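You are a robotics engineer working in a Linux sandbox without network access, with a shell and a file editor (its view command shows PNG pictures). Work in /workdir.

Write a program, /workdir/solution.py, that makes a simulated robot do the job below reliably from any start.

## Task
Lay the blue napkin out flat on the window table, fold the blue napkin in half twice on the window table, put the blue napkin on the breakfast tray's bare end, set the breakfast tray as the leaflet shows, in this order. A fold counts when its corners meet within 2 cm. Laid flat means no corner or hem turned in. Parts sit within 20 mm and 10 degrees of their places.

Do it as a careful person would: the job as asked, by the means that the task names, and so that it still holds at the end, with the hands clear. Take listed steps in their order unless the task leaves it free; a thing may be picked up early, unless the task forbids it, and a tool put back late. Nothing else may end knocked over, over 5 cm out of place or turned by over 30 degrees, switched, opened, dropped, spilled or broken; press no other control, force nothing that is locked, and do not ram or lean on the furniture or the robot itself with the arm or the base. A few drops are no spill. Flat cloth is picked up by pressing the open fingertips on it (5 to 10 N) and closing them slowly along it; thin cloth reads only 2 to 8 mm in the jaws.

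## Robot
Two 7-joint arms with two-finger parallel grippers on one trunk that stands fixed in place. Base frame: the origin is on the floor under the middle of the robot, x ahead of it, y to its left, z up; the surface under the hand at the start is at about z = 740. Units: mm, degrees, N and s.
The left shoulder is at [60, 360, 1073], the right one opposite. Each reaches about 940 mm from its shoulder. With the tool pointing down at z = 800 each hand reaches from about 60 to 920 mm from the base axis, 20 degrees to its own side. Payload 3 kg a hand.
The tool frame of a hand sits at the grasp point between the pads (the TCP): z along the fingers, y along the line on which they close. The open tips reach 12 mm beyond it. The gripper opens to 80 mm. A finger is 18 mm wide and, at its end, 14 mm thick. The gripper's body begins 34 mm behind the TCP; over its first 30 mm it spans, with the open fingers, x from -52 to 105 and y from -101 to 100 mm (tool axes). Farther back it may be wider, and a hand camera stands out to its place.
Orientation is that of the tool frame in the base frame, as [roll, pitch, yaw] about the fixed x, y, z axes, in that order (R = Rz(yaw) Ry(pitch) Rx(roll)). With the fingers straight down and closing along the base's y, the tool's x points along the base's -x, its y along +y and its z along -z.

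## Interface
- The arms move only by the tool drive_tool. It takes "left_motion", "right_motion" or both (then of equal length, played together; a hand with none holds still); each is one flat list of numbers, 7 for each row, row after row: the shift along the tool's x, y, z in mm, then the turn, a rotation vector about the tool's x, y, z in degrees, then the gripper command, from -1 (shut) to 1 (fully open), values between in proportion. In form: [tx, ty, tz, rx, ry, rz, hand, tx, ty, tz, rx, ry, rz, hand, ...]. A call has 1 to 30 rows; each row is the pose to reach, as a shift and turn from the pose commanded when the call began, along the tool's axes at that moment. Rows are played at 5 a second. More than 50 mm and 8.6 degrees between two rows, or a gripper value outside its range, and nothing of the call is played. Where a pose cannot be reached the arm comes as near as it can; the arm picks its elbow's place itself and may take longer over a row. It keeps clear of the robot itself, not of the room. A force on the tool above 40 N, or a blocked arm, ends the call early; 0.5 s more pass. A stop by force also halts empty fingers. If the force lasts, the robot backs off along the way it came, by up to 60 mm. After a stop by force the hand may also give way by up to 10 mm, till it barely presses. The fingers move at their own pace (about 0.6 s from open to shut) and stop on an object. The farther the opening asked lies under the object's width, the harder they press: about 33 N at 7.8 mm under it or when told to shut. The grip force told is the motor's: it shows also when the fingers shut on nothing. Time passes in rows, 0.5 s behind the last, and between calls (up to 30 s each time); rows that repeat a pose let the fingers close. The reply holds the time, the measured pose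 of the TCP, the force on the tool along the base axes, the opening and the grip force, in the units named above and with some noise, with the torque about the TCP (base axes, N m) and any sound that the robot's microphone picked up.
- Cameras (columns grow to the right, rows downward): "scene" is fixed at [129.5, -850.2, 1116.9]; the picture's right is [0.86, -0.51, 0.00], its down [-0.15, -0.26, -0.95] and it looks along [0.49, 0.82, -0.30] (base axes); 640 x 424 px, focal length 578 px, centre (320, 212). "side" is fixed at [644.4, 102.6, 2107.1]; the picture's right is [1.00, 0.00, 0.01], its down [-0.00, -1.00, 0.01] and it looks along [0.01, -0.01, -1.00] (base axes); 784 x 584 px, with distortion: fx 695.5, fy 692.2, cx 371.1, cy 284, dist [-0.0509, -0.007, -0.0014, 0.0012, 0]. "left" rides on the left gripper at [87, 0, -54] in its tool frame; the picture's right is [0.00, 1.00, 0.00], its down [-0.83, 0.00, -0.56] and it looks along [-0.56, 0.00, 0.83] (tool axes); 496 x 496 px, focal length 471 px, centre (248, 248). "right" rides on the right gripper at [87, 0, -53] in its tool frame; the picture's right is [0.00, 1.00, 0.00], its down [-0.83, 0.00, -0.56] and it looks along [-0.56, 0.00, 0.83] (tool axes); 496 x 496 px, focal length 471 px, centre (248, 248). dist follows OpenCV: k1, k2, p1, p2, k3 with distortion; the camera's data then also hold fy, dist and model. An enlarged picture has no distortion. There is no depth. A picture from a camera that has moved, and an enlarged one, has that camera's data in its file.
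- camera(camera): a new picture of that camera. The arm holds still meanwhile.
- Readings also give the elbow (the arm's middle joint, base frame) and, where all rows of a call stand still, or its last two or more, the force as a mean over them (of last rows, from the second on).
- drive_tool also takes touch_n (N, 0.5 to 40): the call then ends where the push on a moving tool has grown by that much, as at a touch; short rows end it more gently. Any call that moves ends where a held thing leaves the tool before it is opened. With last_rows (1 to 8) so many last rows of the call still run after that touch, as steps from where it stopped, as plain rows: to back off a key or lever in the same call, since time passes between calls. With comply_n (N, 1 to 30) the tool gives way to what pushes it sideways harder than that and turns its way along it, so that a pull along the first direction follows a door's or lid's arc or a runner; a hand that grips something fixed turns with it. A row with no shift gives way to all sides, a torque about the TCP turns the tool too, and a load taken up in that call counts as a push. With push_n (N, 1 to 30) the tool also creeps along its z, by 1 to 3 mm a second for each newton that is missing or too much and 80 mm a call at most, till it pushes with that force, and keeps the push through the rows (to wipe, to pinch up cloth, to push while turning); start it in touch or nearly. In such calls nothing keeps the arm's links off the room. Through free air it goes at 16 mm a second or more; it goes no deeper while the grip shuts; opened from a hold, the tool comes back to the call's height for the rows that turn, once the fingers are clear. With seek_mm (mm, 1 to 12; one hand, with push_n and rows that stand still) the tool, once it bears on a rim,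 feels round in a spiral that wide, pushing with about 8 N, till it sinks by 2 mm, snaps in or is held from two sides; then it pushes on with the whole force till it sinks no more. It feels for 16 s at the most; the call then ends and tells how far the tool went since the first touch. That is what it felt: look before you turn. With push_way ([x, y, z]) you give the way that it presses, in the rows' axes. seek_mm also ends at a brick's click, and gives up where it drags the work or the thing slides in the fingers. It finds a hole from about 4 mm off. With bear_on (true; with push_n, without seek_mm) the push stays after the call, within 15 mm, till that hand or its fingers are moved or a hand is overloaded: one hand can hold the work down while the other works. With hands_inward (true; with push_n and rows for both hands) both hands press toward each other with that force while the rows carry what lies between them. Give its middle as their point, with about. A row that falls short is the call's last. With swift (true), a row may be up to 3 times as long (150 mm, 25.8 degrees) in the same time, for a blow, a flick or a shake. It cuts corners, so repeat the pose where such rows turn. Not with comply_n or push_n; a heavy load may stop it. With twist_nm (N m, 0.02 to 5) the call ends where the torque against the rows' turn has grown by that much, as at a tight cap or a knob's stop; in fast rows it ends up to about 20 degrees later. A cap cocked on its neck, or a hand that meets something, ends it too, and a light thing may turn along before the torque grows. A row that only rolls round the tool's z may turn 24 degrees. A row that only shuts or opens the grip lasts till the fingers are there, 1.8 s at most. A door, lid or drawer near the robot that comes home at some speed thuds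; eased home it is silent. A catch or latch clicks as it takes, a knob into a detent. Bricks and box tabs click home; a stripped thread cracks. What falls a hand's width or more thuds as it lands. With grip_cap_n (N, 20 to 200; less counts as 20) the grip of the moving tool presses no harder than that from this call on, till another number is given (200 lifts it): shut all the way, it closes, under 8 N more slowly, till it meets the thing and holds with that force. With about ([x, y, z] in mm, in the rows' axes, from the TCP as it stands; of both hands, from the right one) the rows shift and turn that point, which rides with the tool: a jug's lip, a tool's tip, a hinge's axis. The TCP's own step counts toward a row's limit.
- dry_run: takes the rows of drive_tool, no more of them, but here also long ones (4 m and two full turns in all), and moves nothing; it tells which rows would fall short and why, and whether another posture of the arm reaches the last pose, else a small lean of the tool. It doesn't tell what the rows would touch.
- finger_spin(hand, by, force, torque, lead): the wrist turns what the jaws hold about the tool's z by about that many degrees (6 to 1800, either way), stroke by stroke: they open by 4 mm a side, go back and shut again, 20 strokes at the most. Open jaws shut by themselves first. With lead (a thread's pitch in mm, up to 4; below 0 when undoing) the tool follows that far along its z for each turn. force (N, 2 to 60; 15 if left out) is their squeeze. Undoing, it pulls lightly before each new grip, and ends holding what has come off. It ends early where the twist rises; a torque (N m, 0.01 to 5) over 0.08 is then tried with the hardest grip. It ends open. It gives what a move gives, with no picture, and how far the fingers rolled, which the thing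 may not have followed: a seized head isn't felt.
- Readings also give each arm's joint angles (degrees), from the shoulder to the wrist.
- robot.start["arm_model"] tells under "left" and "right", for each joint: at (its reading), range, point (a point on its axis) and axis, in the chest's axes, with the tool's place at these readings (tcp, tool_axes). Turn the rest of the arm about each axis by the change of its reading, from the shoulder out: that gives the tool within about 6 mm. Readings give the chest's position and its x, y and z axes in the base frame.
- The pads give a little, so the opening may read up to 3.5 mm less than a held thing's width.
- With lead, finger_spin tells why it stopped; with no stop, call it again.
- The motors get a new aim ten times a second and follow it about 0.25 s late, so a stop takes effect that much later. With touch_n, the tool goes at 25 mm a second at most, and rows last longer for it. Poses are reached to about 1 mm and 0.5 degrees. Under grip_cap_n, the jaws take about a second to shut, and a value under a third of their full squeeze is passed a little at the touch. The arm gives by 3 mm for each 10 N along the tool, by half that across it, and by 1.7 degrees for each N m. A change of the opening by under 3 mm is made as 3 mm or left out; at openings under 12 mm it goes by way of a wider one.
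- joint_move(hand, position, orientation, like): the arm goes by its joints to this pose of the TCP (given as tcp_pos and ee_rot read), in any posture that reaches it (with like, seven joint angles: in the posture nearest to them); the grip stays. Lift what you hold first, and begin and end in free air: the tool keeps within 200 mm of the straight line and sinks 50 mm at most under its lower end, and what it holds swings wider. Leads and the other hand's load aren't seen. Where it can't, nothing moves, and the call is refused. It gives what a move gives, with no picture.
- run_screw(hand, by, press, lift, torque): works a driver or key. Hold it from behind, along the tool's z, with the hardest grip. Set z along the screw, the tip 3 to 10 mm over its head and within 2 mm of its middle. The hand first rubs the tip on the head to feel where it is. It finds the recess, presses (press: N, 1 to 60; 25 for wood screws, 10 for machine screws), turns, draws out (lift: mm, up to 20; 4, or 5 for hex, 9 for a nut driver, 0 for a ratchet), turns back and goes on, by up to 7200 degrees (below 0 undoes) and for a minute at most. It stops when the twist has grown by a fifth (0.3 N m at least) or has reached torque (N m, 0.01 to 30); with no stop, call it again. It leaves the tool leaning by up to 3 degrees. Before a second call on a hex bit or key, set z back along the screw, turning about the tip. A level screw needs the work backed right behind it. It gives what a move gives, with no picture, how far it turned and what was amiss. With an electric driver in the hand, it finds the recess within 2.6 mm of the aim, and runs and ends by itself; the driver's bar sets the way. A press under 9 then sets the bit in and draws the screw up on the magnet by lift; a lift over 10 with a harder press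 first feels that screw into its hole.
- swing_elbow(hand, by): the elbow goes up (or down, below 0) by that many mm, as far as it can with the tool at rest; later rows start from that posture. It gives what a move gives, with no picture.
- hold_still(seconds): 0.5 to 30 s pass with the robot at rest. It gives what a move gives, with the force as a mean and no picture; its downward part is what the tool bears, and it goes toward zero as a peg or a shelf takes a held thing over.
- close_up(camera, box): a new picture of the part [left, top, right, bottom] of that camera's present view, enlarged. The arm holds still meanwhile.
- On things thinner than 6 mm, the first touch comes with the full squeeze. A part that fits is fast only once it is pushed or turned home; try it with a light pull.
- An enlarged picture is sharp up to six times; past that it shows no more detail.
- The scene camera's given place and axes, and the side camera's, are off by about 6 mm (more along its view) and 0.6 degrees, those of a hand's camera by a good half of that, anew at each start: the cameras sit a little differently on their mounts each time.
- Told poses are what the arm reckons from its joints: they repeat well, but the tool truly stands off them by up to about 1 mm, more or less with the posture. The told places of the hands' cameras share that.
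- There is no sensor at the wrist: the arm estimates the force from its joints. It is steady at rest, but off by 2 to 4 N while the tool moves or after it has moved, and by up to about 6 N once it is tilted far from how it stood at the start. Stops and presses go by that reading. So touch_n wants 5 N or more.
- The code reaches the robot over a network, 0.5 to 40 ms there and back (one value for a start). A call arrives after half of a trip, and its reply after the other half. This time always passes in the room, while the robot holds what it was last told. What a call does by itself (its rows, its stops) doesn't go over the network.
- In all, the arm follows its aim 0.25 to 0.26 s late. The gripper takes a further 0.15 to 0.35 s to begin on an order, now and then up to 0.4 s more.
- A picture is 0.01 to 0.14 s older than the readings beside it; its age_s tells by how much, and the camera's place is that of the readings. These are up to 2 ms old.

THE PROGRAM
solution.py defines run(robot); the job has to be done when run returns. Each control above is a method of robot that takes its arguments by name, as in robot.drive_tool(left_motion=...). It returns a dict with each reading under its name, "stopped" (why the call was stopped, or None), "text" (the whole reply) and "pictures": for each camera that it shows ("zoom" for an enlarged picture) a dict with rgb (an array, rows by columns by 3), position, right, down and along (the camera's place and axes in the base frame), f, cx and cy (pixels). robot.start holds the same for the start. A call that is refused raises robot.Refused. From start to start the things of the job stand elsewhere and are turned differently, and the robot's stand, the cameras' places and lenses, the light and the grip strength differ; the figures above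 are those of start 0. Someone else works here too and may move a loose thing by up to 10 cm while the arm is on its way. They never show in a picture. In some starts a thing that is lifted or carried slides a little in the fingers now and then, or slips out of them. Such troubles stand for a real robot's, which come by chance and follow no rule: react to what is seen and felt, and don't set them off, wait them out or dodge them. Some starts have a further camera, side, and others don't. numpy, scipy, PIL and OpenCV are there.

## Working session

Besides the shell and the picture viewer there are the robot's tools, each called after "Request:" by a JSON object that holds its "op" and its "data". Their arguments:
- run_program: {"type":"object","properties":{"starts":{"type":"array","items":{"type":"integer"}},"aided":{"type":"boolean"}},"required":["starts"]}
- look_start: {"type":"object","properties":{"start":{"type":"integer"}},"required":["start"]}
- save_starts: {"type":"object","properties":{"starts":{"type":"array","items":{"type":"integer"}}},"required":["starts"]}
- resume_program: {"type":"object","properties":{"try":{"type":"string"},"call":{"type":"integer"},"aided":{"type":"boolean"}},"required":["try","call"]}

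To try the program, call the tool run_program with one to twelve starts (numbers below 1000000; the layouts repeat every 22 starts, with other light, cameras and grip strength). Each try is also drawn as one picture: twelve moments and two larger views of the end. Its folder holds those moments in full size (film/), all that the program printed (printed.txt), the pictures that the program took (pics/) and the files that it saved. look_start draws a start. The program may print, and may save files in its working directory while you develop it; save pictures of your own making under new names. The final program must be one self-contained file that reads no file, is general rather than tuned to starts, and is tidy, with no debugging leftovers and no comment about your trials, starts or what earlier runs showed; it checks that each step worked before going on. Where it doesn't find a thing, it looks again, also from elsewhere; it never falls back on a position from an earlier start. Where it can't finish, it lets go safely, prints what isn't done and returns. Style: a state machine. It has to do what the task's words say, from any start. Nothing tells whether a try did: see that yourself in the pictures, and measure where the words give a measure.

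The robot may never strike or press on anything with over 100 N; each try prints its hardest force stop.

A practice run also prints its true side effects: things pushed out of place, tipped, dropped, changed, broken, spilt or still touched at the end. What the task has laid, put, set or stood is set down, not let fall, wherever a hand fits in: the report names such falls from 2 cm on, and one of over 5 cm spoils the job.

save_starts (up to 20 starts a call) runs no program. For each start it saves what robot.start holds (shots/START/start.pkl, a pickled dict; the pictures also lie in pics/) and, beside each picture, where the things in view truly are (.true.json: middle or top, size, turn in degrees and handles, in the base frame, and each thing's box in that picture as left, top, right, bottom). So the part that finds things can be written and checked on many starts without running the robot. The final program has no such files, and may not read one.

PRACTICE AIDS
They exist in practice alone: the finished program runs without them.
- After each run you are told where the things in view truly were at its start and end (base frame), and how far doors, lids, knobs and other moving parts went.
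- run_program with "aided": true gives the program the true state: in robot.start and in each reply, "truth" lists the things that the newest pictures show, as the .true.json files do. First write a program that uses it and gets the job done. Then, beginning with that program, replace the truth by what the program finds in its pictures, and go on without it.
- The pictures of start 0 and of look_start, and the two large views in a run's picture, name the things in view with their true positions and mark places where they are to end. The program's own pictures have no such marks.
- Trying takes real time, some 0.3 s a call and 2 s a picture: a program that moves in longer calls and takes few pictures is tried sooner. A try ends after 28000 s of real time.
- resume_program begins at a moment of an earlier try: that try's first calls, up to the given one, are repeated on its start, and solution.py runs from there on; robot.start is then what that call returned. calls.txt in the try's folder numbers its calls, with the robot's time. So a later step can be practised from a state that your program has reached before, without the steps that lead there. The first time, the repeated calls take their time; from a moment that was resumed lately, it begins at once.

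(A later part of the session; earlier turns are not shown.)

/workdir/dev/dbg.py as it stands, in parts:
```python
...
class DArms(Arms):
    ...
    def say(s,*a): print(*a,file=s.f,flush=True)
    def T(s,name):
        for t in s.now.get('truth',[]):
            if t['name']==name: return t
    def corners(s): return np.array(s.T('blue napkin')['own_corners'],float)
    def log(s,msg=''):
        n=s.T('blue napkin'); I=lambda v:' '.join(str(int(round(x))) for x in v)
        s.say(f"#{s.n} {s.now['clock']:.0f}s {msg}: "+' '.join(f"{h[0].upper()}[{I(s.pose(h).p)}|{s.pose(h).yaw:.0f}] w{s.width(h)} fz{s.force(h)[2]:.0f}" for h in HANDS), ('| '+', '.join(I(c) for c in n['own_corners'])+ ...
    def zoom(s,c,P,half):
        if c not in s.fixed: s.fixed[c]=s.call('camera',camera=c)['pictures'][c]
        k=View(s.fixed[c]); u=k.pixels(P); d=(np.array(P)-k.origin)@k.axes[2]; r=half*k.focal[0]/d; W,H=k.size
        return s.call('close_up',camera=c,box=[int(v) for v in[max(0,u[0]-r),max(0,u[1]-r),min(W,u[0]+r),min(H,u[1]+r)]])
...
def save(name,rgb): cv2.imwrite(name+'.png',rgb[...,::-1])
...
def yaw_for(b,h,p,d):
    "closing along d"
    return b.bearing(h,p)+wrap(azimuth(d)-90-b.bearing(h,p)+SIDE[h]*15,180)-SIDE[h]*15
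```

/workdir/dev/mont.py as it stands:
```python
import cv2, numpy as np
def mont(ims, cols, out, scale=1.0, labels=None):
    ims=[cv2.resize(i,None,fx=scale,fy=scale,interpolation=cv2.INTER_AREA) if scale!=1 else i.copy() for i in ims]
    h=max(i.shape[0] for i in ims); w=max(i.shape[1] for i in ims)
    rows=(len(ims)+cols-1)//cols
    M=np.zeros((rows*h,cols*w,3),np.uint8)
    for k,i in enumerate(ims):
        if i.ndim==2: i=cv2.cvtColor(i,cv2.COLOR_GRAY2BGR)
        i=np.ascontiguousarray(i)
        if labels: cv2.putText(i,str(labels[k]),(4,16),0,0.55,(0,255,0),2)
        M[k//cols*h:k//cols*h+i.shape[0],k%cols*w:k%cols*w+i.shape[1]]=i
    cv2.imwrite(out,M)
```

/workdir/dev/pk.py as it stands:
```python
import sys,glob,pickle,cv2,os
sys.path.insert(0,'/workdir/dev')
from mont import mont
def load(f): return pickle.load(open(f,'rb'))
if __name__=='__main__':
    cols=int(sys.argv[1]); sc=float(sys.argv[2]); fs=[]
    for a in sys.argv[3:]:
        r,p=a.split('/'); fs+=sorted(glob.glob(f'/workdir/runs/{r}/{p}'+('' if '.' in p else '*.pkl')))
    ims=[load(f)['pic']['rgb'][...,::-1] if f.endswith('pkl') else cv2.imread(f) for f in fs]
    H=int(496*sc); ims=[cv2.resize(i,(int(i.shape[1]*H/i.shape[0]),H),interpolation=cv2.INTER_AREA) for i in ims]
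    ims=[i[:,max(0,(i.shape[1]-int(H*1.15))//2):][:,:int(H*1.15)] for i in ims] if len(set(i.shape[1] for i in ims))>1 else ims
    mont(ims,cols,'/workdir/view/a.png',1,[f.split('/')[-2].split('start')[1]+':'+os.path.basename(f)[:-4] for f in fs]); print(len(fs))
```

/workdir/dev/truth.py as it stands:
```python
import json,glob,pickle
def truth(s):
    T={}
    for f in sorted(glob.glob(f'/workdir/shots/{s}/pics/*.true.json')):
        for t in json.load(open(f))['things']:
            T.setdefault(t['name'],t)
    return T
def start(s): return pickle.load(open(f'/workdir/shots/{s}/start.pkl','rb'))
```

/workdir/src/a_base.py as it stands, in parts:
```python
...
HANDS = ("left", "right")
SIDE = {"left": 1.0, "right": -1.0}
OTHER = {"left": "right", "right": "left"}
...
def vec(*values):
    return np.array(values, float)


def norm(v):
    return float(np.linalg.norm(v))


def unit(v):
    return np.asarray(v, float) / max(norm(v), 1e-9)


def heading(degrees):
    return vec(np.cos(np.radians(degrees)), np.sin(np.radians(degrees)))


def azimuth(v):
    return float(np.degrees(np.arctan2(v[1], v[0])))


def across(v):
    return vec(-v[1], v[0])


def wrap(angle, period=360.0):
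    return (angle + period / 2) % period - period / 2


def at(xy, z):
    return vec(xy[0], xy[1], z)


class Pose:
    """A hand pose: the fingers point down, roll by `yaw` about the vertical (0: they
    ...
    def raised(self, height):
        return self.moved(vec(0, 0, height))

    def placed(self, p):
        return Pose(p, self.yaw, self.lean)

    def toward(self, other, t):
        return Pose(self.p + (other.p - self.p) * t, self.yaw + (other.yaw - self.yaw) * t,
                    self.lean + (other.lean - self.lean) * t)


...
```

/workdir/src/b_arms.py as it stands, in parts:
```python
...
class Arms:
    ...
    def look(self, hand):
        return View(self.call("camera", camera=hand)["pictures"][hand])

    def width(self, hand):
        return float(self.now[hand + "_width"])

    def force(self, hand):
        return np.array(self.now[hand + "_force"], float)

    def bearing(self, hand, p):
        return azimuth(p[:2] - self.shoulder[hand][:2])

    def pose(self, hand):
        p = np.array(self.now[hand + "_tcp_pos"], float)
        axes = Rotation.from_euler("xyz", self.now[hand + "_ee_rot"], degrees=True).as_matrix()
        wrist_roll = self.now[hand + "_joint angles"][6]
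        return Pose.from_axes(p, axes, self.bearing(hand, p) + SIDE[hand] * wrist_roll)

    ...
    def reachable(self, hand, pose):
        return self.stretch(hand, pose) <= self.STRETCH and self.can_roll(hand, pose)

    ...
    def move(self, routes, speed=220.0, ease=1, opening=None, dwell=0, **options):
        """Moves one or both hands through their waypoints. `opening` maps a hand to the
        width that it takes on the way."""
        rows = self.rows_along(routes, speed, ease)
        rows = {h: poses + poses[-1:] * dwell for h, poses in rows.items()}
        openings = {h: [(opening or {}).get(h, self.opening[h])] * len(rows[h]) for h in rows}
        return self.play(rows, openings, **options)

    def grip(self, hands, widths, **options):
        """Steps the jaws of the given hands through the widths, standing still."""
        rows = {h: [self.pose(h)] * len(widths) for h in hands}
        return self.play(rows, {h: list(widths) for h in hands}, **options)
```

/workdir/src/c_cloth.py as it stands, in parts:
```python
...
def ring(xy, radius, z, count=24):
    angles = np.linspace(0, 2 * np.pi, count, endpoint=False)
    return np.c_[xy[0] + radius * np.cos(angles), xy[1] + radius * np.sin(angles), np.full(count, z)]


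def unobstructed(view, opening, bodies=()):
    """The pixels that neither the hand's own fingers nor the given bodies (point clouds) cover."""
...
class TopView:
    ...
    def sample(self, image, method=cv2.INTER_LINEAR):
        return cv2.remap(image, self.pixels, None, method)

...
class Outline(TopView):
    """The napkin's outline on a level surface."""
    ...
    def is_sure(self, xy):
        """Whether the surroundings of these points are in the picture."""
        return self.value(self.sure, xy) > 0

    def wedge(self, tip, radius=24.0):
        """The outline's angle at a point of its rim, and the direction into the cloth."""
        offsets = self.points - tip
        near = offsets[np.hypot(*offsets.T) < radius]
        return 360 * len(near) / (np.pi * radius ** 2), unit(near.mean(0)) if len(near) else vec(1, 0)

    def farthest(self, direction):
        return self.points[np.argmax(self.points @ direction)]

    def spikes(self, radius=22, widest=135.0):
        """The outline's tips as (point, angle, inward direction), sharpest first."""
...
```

```bash
cd /workdir && for s in 0 1 2 3 4 5 6 7 8 9 10 11; do grep -h -A4 "^X " runs/008_start$s/log.txt | grep -E "^X|pinched" | cut -c1-190 | sed "s/^/$s: /"; done; python3 -c "
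import sys; sys.path.insert(0,'dev')
from truth import *
import json
s=start(0); print(json.dumps(s['arm_model']['left'])[:900])"
```

```text
1: X [616. 132.] 96
1: #33 70s pinched: L[769 238 859|-0] w2.3 fz2 R[609 105 821|61] w0.0 fz2 | 608 130 741, 775 248 842, 762 14 741, 796 -121 746 open 0.42
2: X [560. -12.] 91
2: #43 102s pinched: L[770 138 860|0] w2.4 fz2 R[575 -11 754|90] w0.0 fz6 | 572 -8 740, 777 138 848, 825 -73 741, 790 -213 759 open 0.57
3: X [599.  81.] 97
3: #24 56s pinched: L[770 237 859|0] w2.1 fz0 R[614 82 754|88] w0.0 fz7 | 603 81 740, 760 248 838, 729 1 741, 776 11 747 open 0.45
3: X [577. 102.] 105
3: #65 142s pinched: L[770 238 860|0] w1.9 fz0 R[592 104 754|95] w0.0 fz6 | 582 101 740, 788 -130 747, 719 42 741, 783 220 829 open 0.63
4: X [634. 137.] 89
4: #24 53s pinched: L[770 338 861|-0] w2.2 fz0 R[649 140 753|101] w0.0 fz8 | 799 109 741, 803 21 749, 643 137 740, 743 336 861 open 0.39
4: X [639. 183.] 106
4: #54 126s pinched: L[770 339 860|0] w2.0 fz1 R[624 169 819|76] w0.0 fz0 | 747 42 741, 634 179 741, 793 332 839, 894 111 742 open 0.39
5: X [630.  90.] 101
5: #24 54s pinched: L[770 288 860|-0] w1.7 fz-0 R[646 93 755|99] w0.0 fz6 | 632 103 740, 825 -82 743, 647 72 741, 786 274 842 open 0.39
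5: X [556. 221.] 101
6: X [586.  49.] 99
6: #32 64s pinched: L[770 238 861|-0] w1.6 fz-1 R[602 52 754|94] w0.0 fz7 | 747 1 741, 766 238 863, 601 50 740, 737 -55 742 open 0.54
7: X [587.  99.] 103
7: #24 54s pinched: L[770 237 861|0] w1.8 fz0 R[602 99 754|83] w0.0 fz7 | 595 97 740, 768 245 838, 718 12 741, 794 -107 742 open 0.43
8: X [522. 158.] 122
8: #25 59s pinched: L[770 237 860|-0] w2.0 fz1 R[537 121 812|71] w0.0 fz-1 | 587 224 742, 759 246 856, 638 231 741, 620 95 749 open 0.29
11: X [599. 203.] 104
11: #33 69s pinched: L[770 288 859|-0] w2.6 fz1 R[580 142 849|49] w0.0 fz1 | 597 204 741, 751 -86 745, 725 30 741, 772 281 838 open 0.54
{"at": [8.01, 4.76, 3.73, 109.01, -0.35, 66.22, 11.89], "range": [[-164.0, 164.0], [-99.0, 99.0], [-164.0, 164.0], [6.0, 174.0], [-164.0, 164.0], [-33.0, 179.0], [-209.0, 119.0]], "point": [[60.0, 360.0, 0.0], [60.0, 360.0, 0.0], [86.0, 356.3, 314.9], [166.5, 339.6, 308.1], [543.0, 261.0, 228.9], [543.0, 261.0, 228.9], [629.2, 242.9, 121.9]], "axis": [[0.0, 0.0, -1.0], [0.1393, 0.9902, 0.0], [-0.0822, 0.0116, -0.9965], [0.2033, 0.9791, -0.0054], [-0.8957, 0.1882, 0.4029], [0.2057, 0.9786, 0.0001], [-0.0004, -0.0001, 1.0]], "slides": [false, false, false, false, false, false, false], "tcp": [629.2, 242.9, 21.9], "tool_axes": [[-1.0, -0.0003, -0.0004], [-0.0003, 1.0, 0.0001], [0.0004, 0.0001, -1.0]]}
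```

```bash
cd /workdir && for s in 0 1 2 3 4 5 6 7 8 9 10 11; do grep -h -E "^len seen|^tip|^anchor is" runs/008_start$s/log.txt | tr '\n' ' ' | sed 's/len seen/\n len/g' | cut -c1-120 | sed "s/^/$s: /"; echo; done | grep len; python3 dev/pk.py 6 0.55 '008_start[1-6]/o01[0-1].png' '008_start[7-9]/o01[0-1].png' '008_start1[01]/o01[0-1].png'
```

```text
0:  len 370.0 true 432.9000000000001 tip [714.  31.] angle 149 span 339 anchor is off corner by 21 
1:  len 418.0 true 432.9000000000001 tip [601. -15.] angle 113 span 370 anchor is off corner by 19 
2:  len 424.0 true 430.0999999999999 tip [ 621. -103.] angle 81 span 365 anchor is off corner by 19 
2:  len 442.0 true 403.9000000000001 tip [570. -99.] angle 102 span 383 anchor is off corner by 13 
3:  len 432.0 true 432.29999999999995 tip [590.  33.] angle 112 span 344 anchor is off corner by 24 
3:  len 352.0 true 381.29999999999995 tip [633.  -5.] angle 94 span 304 anchor is off corner by 98 
3:  len 420.0 true 425.0 tip [625. -39.] angle 108 span 394 anchor is off corner by 37 
4:  len 438.0 true 433.9000000000001 tip [639.  86.] angle 106 span 387 anchor is off corner by 26 
4:  len 448.0 true 421.5999999999999 tip [605. 152.] angle 151 span 337 anchor is off corner by 25 
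5:  len 424.0 true 450.4000000000001 tip [596. -19.] angle 115 span 427 anchor is off corner by 31 
5:  len 406.0 true 420.29999999999995 tip [593.  34.] angle 76 span 362 anchor is off corner by 23 
6:  len 440.0 true 449.5 tip [615. -22.] angle 131 span 397 anchor is off corner by 4 
7:  len 478.0 true 426.79999999999995 tip [572.   5.] angle 166 span 381 anchor is off corner by 24 
7:  len 334.0 true 396.9000000000001 tip [691. -41.] angle 162 span 324 anchor is off corner by 4 
8:  len 434.0 true 447.29999999999995 tip [635.  24.] angle 109 span 351 anchor is off corner by 13 
8:  len 366.0 true 368.0999999999999 tip [599.   8.] angle 138 span 307 anchor is off corner by 81 
8:  len 410.0 true 449.29999999999995 tip [570. -11.] angle 96 span 365 anchor is off corner by 50 
8:  len 382.0 true 405.0 tip [634.  28.] angle 132 span 299 anchor is off corner by 85 
9:  len 354.0 true 367.5 tip [625.  80.] angle 124 span 317 anchor is off corner by 16 
9:  len 428.0 true 427.0999999999999 tip [629.  74.] angle 103 span 389 anchor is off corner by 18 
10:  len 430.0 true 436.79999999999995 tip [678.  22.] angle 103 span 395 anchor is off corner by 28 
10:  len 348.0 true 369.79999999999995 tip [679.  14.] angle 74 span 329 anchor is off corner by 81 
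11:  len 414.0 true 440.0 tip [606.  36.] angle 94 span 366 anchor is off corner by 21 
11
```

View /workdir/view/a.png

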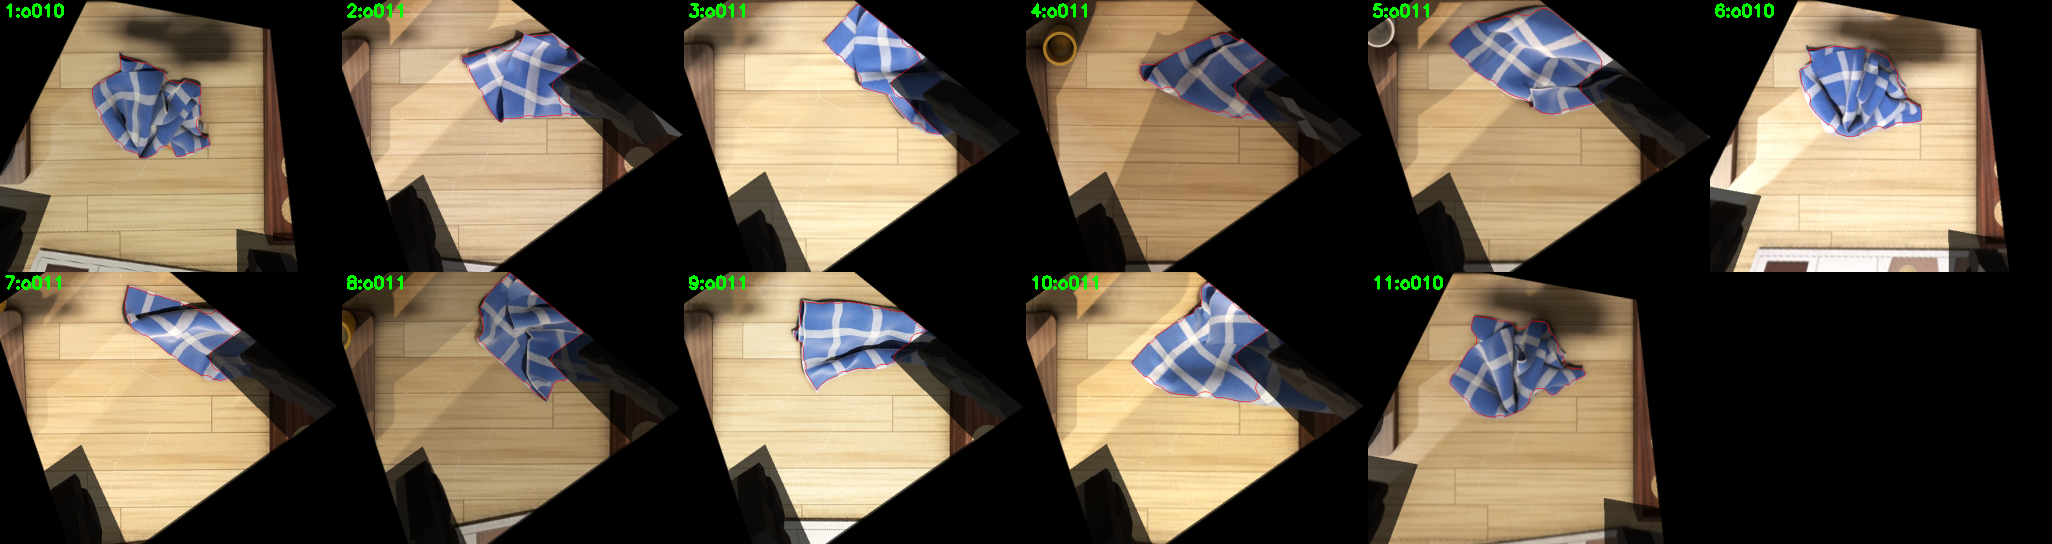

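```bash
cd /workdir && cat > solution.py <<'EOF'
import os
exec(open('/workdir/dev/dbg.py').read()); exec(open('/workdir/src/c_cloth.py').read())
class Lost(Exception): pass
I=lambda v:' '.join(str(int(round(x))) for x in np.ravel(v))
class J:
    def __init__(s,robot):
        s.a=b=DArms(robot); s.y0=b.T('window table')['top'][1]; s.z=740.; s.edge=525.
        s.bowl=vec(*b.T('coffee bowl')['centre']); s.S=int(os.getcwd().split('start')[-1]); b.say('start',s.S,'y0',s.y0); s.sign={}
    def outline(s,h,z=741):
        b=s.a; v=b.look(h); free=unobstructed(v,b.width(h),[np.r_[ring(s.bowl,48,752),ring(s.bowl,62,816)]])
        o=Outline(v,(s.edge-3,s.y0-260),(990,s.y0+330),z,free)
        im=o.sample(v.rgb); im[~o.seen]//=3; im[o.mask&~ndimage.binary_erosion(o.mask)]=(255,0,0); save(f'o{b.n:03d}',im)
        return o
    def park(s,h): return Pose([450,s.y0+SIDE[h]*380,1050],-SIDE[h]*55)
    def survey(s):
        b=s.a; y0=s.y0
        b.move({'left':[Pose([450,330,1150])],'right':[Pose([450,-250,1150])]}); b.look('left'); b.look('right')
        b.move({'left':[Pose([660,y0+325,1000])],'right':[Pose([590,y0-330,1020])]}); b.look('left'); b.look('right')
        b.move({'left':[Pose([590,y0+40,1030],-10)],'right':[Pose([660,y0-400,1000],30)]}); b.look('right')
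    def grasp_pose(s,h,tip,d,w,e,yaw=None):
        p=tip+d*(e+w/2); P=Pose(at(p,755),yaw_for(s.a,h,p,d) if yaw is None else yaw); s.sign[h]=np.sign(heading(P.yaw+90)@d); return P
    def pinch(s,T,w=44,z0=800,steps=4,force=7,lift=35):
        b=s.a; hs=list(T)
        b.move({h:[p.placed(at(p.p,z0)),p.placed(at(p.p,s.z+15))] for h,p in T.items()},opening={h:w for h in hs})
        b.grip(hs,[w]*5,push_n=force)
        if min(b.force(h)[2] for h in hs)<5: b.grip(hs,[w]*3,push_n=force)
        b.grip(hs,list(np.linspace(w,0,steps+1)[1:]),push_n=force); b.log('pinched')
        if lift: b.move({h:[b.pose(h).raised(lift)] for h in hs},speed=120)
        return min(b.width(h) for h in hs)>0.6
    def pinch_at(s,h,tip,d,z0=800):
        for w,e in ((44,7),(60,10)):
            if s.pinch({h:s.grasp_pose(h,tip,d,w,e)},w=w,z0=z0): return True
            s.a.say('PINCH FAILED',w); z0=790
        return False
    def facing(s,h,az,p):
        "yaw at which the cloth's body lies toward az"
        mid=s.a.bearing(h,vec(*p))-SIDE[h]*45
        return mid+wrap(az-90*s.sign[h]-mid)
    def held(s,*hs):
        if min(s.a.width(h) for h in hs)<0.6: raise Lost('slipped')
    def letgo(s):
        b=s.a; b.log('letgo')
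        hs=[h for h in HANDS if b.width(h)>0.6 and b.opening[h]==0]
        for h in HANDS:
            if h not in hs: b.move({h:[b.pose(h).raised(70),s.park(h)]},opening={h:80})
        if hs:
            b.move({h:[Pose([700,s.y0+20+SIDE[h]*140,1000]),Pose([700,s.y0+20+SIDE[h]*140,800])] for h in hs}); b.grip(hs,[30,30])
            b.move({h:[b.pose(h).raised(70),s.park(h)] for h in hs},opening={h:80 for h in hs})
    def anchor(s):
        b=s.a; y0=s.y0
        watch=Pose([450,y0-380,1080],57,heading(57)*31)
        b.move({'left':[Pose([590,y0+40,1030],-10)],'right':[watch]},opening={'left':80,'right':80})
        o=s.outline('left',744)
        cands=[]
        for tip,ang,d in o.spikes():
            if b.reachable('left',s.grasp_pose('left',tip,d,44,7)): cands.append((abs(ang-75),ang,tip,d))
        cands.sort(key=lambda c:c[0]); b.say('spikes',[(int(c[1]),I(c[2])) for c in cands])
        if not cands: raise Lost('no spike')
        _,_,tip,d=cands[min(s.fails,len(cands)-1)]
        for rnd in range(3):
            if not s.pinch_at('left',tip,d,z0=850 if rnd==0 else 820): raise Lost('anchor pinch')
            if s.S%2:
                ty=y0-85; yw=np.clip(s.facing('left',-90,(640,y0)),-150,60)
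                b.move({'left':[b.pose('left').raised(100),Pose([640,ty,1215],yw*0.5,(20,-20))],'right':[watch,watch]},ease=2,dwell=3); b.log('hang'); s.held('left')
                b.move({'left':[Pose([640,ty-15,1195],yw*0.5,(20,-20)),Pose([650,y0+280,890],yw,(0,-25))]},speed=150)
            else:
                yw=np.clip(s.facing('left',-130,(640,y0)),-170,60)
                b.move({'left':[b.pose('left').raised(100),Pose([620,y0+20,1215],yw*.5,(15,-10)),Pose([440,y0+10,1200],yw)],'right':[watch]*3},ease=2,dwell=1); b.log('hang'); s.held('left')
                b.move({'left':[Pose([440,y0+10,1030],yw),Pose([660,y0+50,1010],yw),Pose([800,y0+290,890],yw,(10,-25))]},speed=180)
            b.log('laid'); s.held('left')
            b.move({'right':[Pose([520,y0-120,960],35)]})
            o=s.outline('right'); hand=b.pose('left').p; tip=o.points[np.argmax(np.hypot(*(o.points-hand[:2]).T)*(((o.points-hand[:2])@vec(.5,.87))<0))]; ang,d=o.wedge(tip)
            span=norm(hand-at(tip,741)); true_off=min(norm(c-hand) for c in b.corners())
            b.say('tip',I(tip),'angle',int(ang),'span',int(span),'anchor off',int(true_off),'tip off',int(min(norm(c[:2]-tip) for c in b.corners())))
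            if true_off<55: return o,tip,d
            b.move({'left':[b.pose('left').placed(vec(min(hand[0],720),y0+170,810))],'right':[watch]}); b.grip(['left'],[30,30]); b.move({'left':[b.pose('left').raised(60)]})
        raise Lost('no anchor')
    def neighbour(s,o,tip,d):
        b=s.a; y0=s.y0; axis=unit(b.pose('left').p[:2]-tip)
        r=np.hypot(*(o.rim-tip).T); Q=o.rim[(r>78)&(r<82)&o.is_sure(o.rim)]
        if not len(Q): raise Lost('no hem')
        lat=(Q-tip)@across(axis)
        Q=Q[np.argmax(np.abs(lat)+8*(lat<0)-40*(Q[:,0]<550))]; _,n=o.wedge(Q,18)
        if not s.pinch_at('right',Q,n): raise Lost('hem pinch')
        D=315; ym=y0+25; yw={'left':np.clip(s.facing('left',-120,(640,y0+180)),-170,50),'right':0}
        b.move({k:[b.pose(k).raised(100),Pose([570,ym+SIDE[k]*D/2,1040],yw[k])] for k in HANDS},ease=2,dwell=3); b.log('two'); s.held(*HANDS)
        b.move({k:[Pose([560,ym+SIDE[k]*D/2,1015],yw[k]),Pose([770,ym+SIDE[k]*D/2,860],yw[k],(15,0))] for k in HANDS},speed=150); b.log('laid3'); s.held(*HANDS)
        b.move({'right':[Pose([770,ym-D/2+20,815],0,(15,0))]}); b.grip(['right'],[30,30])
        b.move({'right':[b.pose('right').raised(70),Pose([540,ym-50,950],15)],'left':[b.pose('left'),Pose([780,ym+D/2+25,855],yw['left'],(5,-30))]},opening={'right':80}); b.log('rel')
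        o=s.outline('right'); tip=o.farthest(vec(-1,0)); ang,d=o.wedge(tip); b.say('X',I(tip),int(ang),'off',int(min(norm(c[:2]-tip) for c in b.corners())))
        if not s.pinch_at('right',tip,d): raise Lost('X pinch')
    def spread(s):
        b=s.a; ym=s.ym=s.y0+22; away=(s.S//2)%2
        az={'left':-135,'right':135} if away else {'left':-45,'right':45}
        yw={}
        for k in HANDS:
            y=s.facing(k,az[k],(700,ym+SIDE[k]*130)); yw[k]=-SIDE[k]*np.clip(-SIDE[k]*y,-45,135)
        b.say('away',away,'yaws',yw)
        P=lambda k,x,z,D,lean=0: Pose([x,ym+SIDE[k]*D/2,z],yw[k],(lean,0))
        D=245
        b.move({k:[b.pose(k).raised(100),P(k,680,1090,D,10)] for k in HANDS},ease=2,dwell=2); b.log('adjacent'); s.held(*HANDS)
        for D in (260,270,280):
            b.move({k:[P(k,680,1090,D,10)] for k in HANDS},dwell=2,ease=0); b.say(f'D{D} fy {b.force("left")[1]} {b.force("right")[1]} w {b.width("left")} {b.width("right")}')
        s.held(*HANDS); D=268; b.zoom('scene',[680,ym,920],260)
        if away:
            b.move({k:[P(k,470,1080,D),P(k,470,900,D),P(k,650,830,D),P(k,830,772,D)] for k in HANDS},speed=150)
        else:
            b.move({k:[P(k,880,1065,D,40),P(k,870,1035,D,40),P(k,620,790,D,10),P(k,565,758,D)] for k in HANDS},speed=150)
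        b.log('flat?'); s.held(*HANDS)
        b.grip(HANDS,[22,44]); b.move({k:[b.pose(k).raised(50)] for k in HANDS})
        s.view('RESULT')
    def view(s,msg):
        b=s.a; b.move({'left':[Pose([540,s.ym+10,1120],0)],'right':[s.park('right')]},opening={'left':80,'right':80}); b.log(msg); return s.outline('left')
    def flat(s):
        c=s.a.corners(); d=np.sort([norm(c[i]-c[j]) for i in range(4) for j in range(i)]); s.a.say('dists',I(d)); return d[0]>270 and d[4]>400
    def sorted_corners(s):
        c=s.a.corners()[:,:2]; o=np.argsort(c[:,0]); n=o[:2][np.argsort(-c[o[:2],1])]; f=o[2:][np.argsort(-c[o[2:],1])]
        return dict(left=n[0],right=n[1]),dict(left=f[0],right=f[1])
    def pinch_tests(s):
        b=s.a; near,far=s.sorted_corners(); b.move({'left':[s.park('left')]})
        tests=[('d',32,7,3),('x',32,7,3),('x',44,4,4),('y',44,7,4),('d',44,7,1),('x',44,10,1),('d',44,0,4),('x',60,7,4),('d',60,20,4),('y',60,-5,4),('d',32,2,3),('x',24,5,2)]
        tests=tests[s.S%3*4:]+tests[:s.S%3*4]
        for i,(kind,w,e,steps) in enumerate(tests[:10]):
            h=HANDS[i//5]
            if i==5: b.move({'left':[s.park('left')]})
            c=b.corners()[:,:2]; T=c[near[h]]; ex=unit(c[far[h]]-T); ey=unit(c[near[OTHER[h]]]-T)
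            tip,d={'d':(T,unit(ex+ey)),'x':(T+ey*14,ex),'y':(T+ex*14,ey)}[kind]
            P=s.grasp_pose(h,tip,d,w,e); ok=s.pinch({h:P},w=w,steps=steps,z0=790); c1=b.corners()[near[h]]-b.pose(h).p; wd=b.width(h)
            b.move({h:[P.raised(4)]}); b.grip([h],[w]); b.move({h:[P.raised(40)]})
            m=b.corners()[near[h]][:2]-T
            b.say('TEST',h,kind,w,e,steps,'w',wd,'corner rel',I([c1[:2]@ex,c1[:2]@ey,c1[2]]),'moved',I([m@ex,m@ey]))
    def fold1(s):
        b=s.a; near,far=s.sorted_corners(); c=b.corners()[:,:2]; T={}; E={}; kind='dx'[s.S%2]; w,e=44,6; H={}
        for h in HANDS:
            N,F=c[near[h]],c[far[h]]; ex=unit(F-N); ey=unit(c[near[OTHER[h]]]-N)
            tip,d={'d':(N,unit(ex+ey)),'x':(N+ey*14,ex)}[kind]
            yaw=-SIDE[h]*(135 if kind=='d' else 90); yaw+=wrap(azimuth(d)-90-yaw,180)
            T[h]=s.grasp_pose(h,tip,d,w,e,yaw); g=T[h].p[:2]-N
            E[h]=Pose(at(F-ex*(g@ex)+ey*(g@ey),772),yaw+(SIDE[h]*90 if kind=='d' else 0))
        b.move({h:[T[h].raised(90)] for h in HANDS})
        if not s.pinch(T,w=w,lift=0): raise Lost('fold1 pinch')
        R={h:[T[h].toward(E[h],u).raised(105*np.sin(np.pi*u)) for u in np.linspace(0,1,11)[1:]] for h in HANDS}
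        b.move(R,speed=130); b.log('over'); b.zoom('scene',[760,s.ym,780],200)
        b.grip(HANDS,[22,44]); b.move({k:[b.pose(k).raised(50)] for k in HANDS})
        s.view('FOLD1 '+kind); c=b.corners(); b.say('GAP1',kind,[I(c[near[h]]-c[far[h]]) for h in HANDS]); s.near,s.far=near,far
    def fold2(s):
        b=s.a; o=s.outline('left'); (cx,cy),(a1,a2),ang=cv2.minAreaRect(o.points.astype(np.float32)); C=vec(cx,cy)
        ey=heading(ang if a1>a2 else ang+90); ey*=np.sign(ey[1]); Ln=max(a1,a2); ex=-across(ey); b.say('strip',I(C),I([a1,a2]))
        b.move({'left':[s.park('left')]}); h='right'; M=C-ey*Ln/2; kind=(s.S//2)%2
        if kind==0: w=56; P=s.grasp_pose(h,M,ey,w,6)
        else: w=76; p=M+ey*12; P=Pose(at(p,755),yaw_for(b,h,p,ex))
        g=(P.p[:2]-M)@ey; E=P.placed(at(C+ey*(Ln/2-g),780))
        b.move({h:[P.raised(90)]})
        if not s.pinch({h:P},w=w,lift=0,force=9): raise Lost('fold2 pinch')
        b.move({h:[P.toward(E,u).raised(105*np.sin(np.pi*u)) for u in np.linspace(0,1,11)[1:6]]},speed=130); b.log('apex'); b.zoom('scene',at(C,800),170)
        b.move({h:[P.toward(E,u).raised(105*np.sin(np.pi*u)) for u in np.linspace(0,1,11)[6:]]},speed=130); b.log('over2'); b.zoom('scene',at(C,800),170)
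        b.grip([h],[w/2,w]); b.move({h:[b.pose(h).raised(60),s.park(h)]})
        s.view(f'FOLD2 {kind}')
def run(robot):
    j=J(robot); j.fails=0; j.survey(); ok=False
    for k in range(2):
        try:
            j.neighbour(*j.anchor()); j.spread(); ok=j.flat()
            if ok: break
        except Lost as e:
            j.a.say('LOST',e); j.fails+=1; j.letgo()
        if j.a.now['clock']>130: break
    if ok:
        try:
            if j.S>=8: j.pinch_tests()
            else: j.fold1(); j.fold2()
        except Lost as e: j.a.say('LOST',e)
EOF
python3 -c "import ast;ast.parse(open('solution.py').read())"
```

```text
(no output)
```

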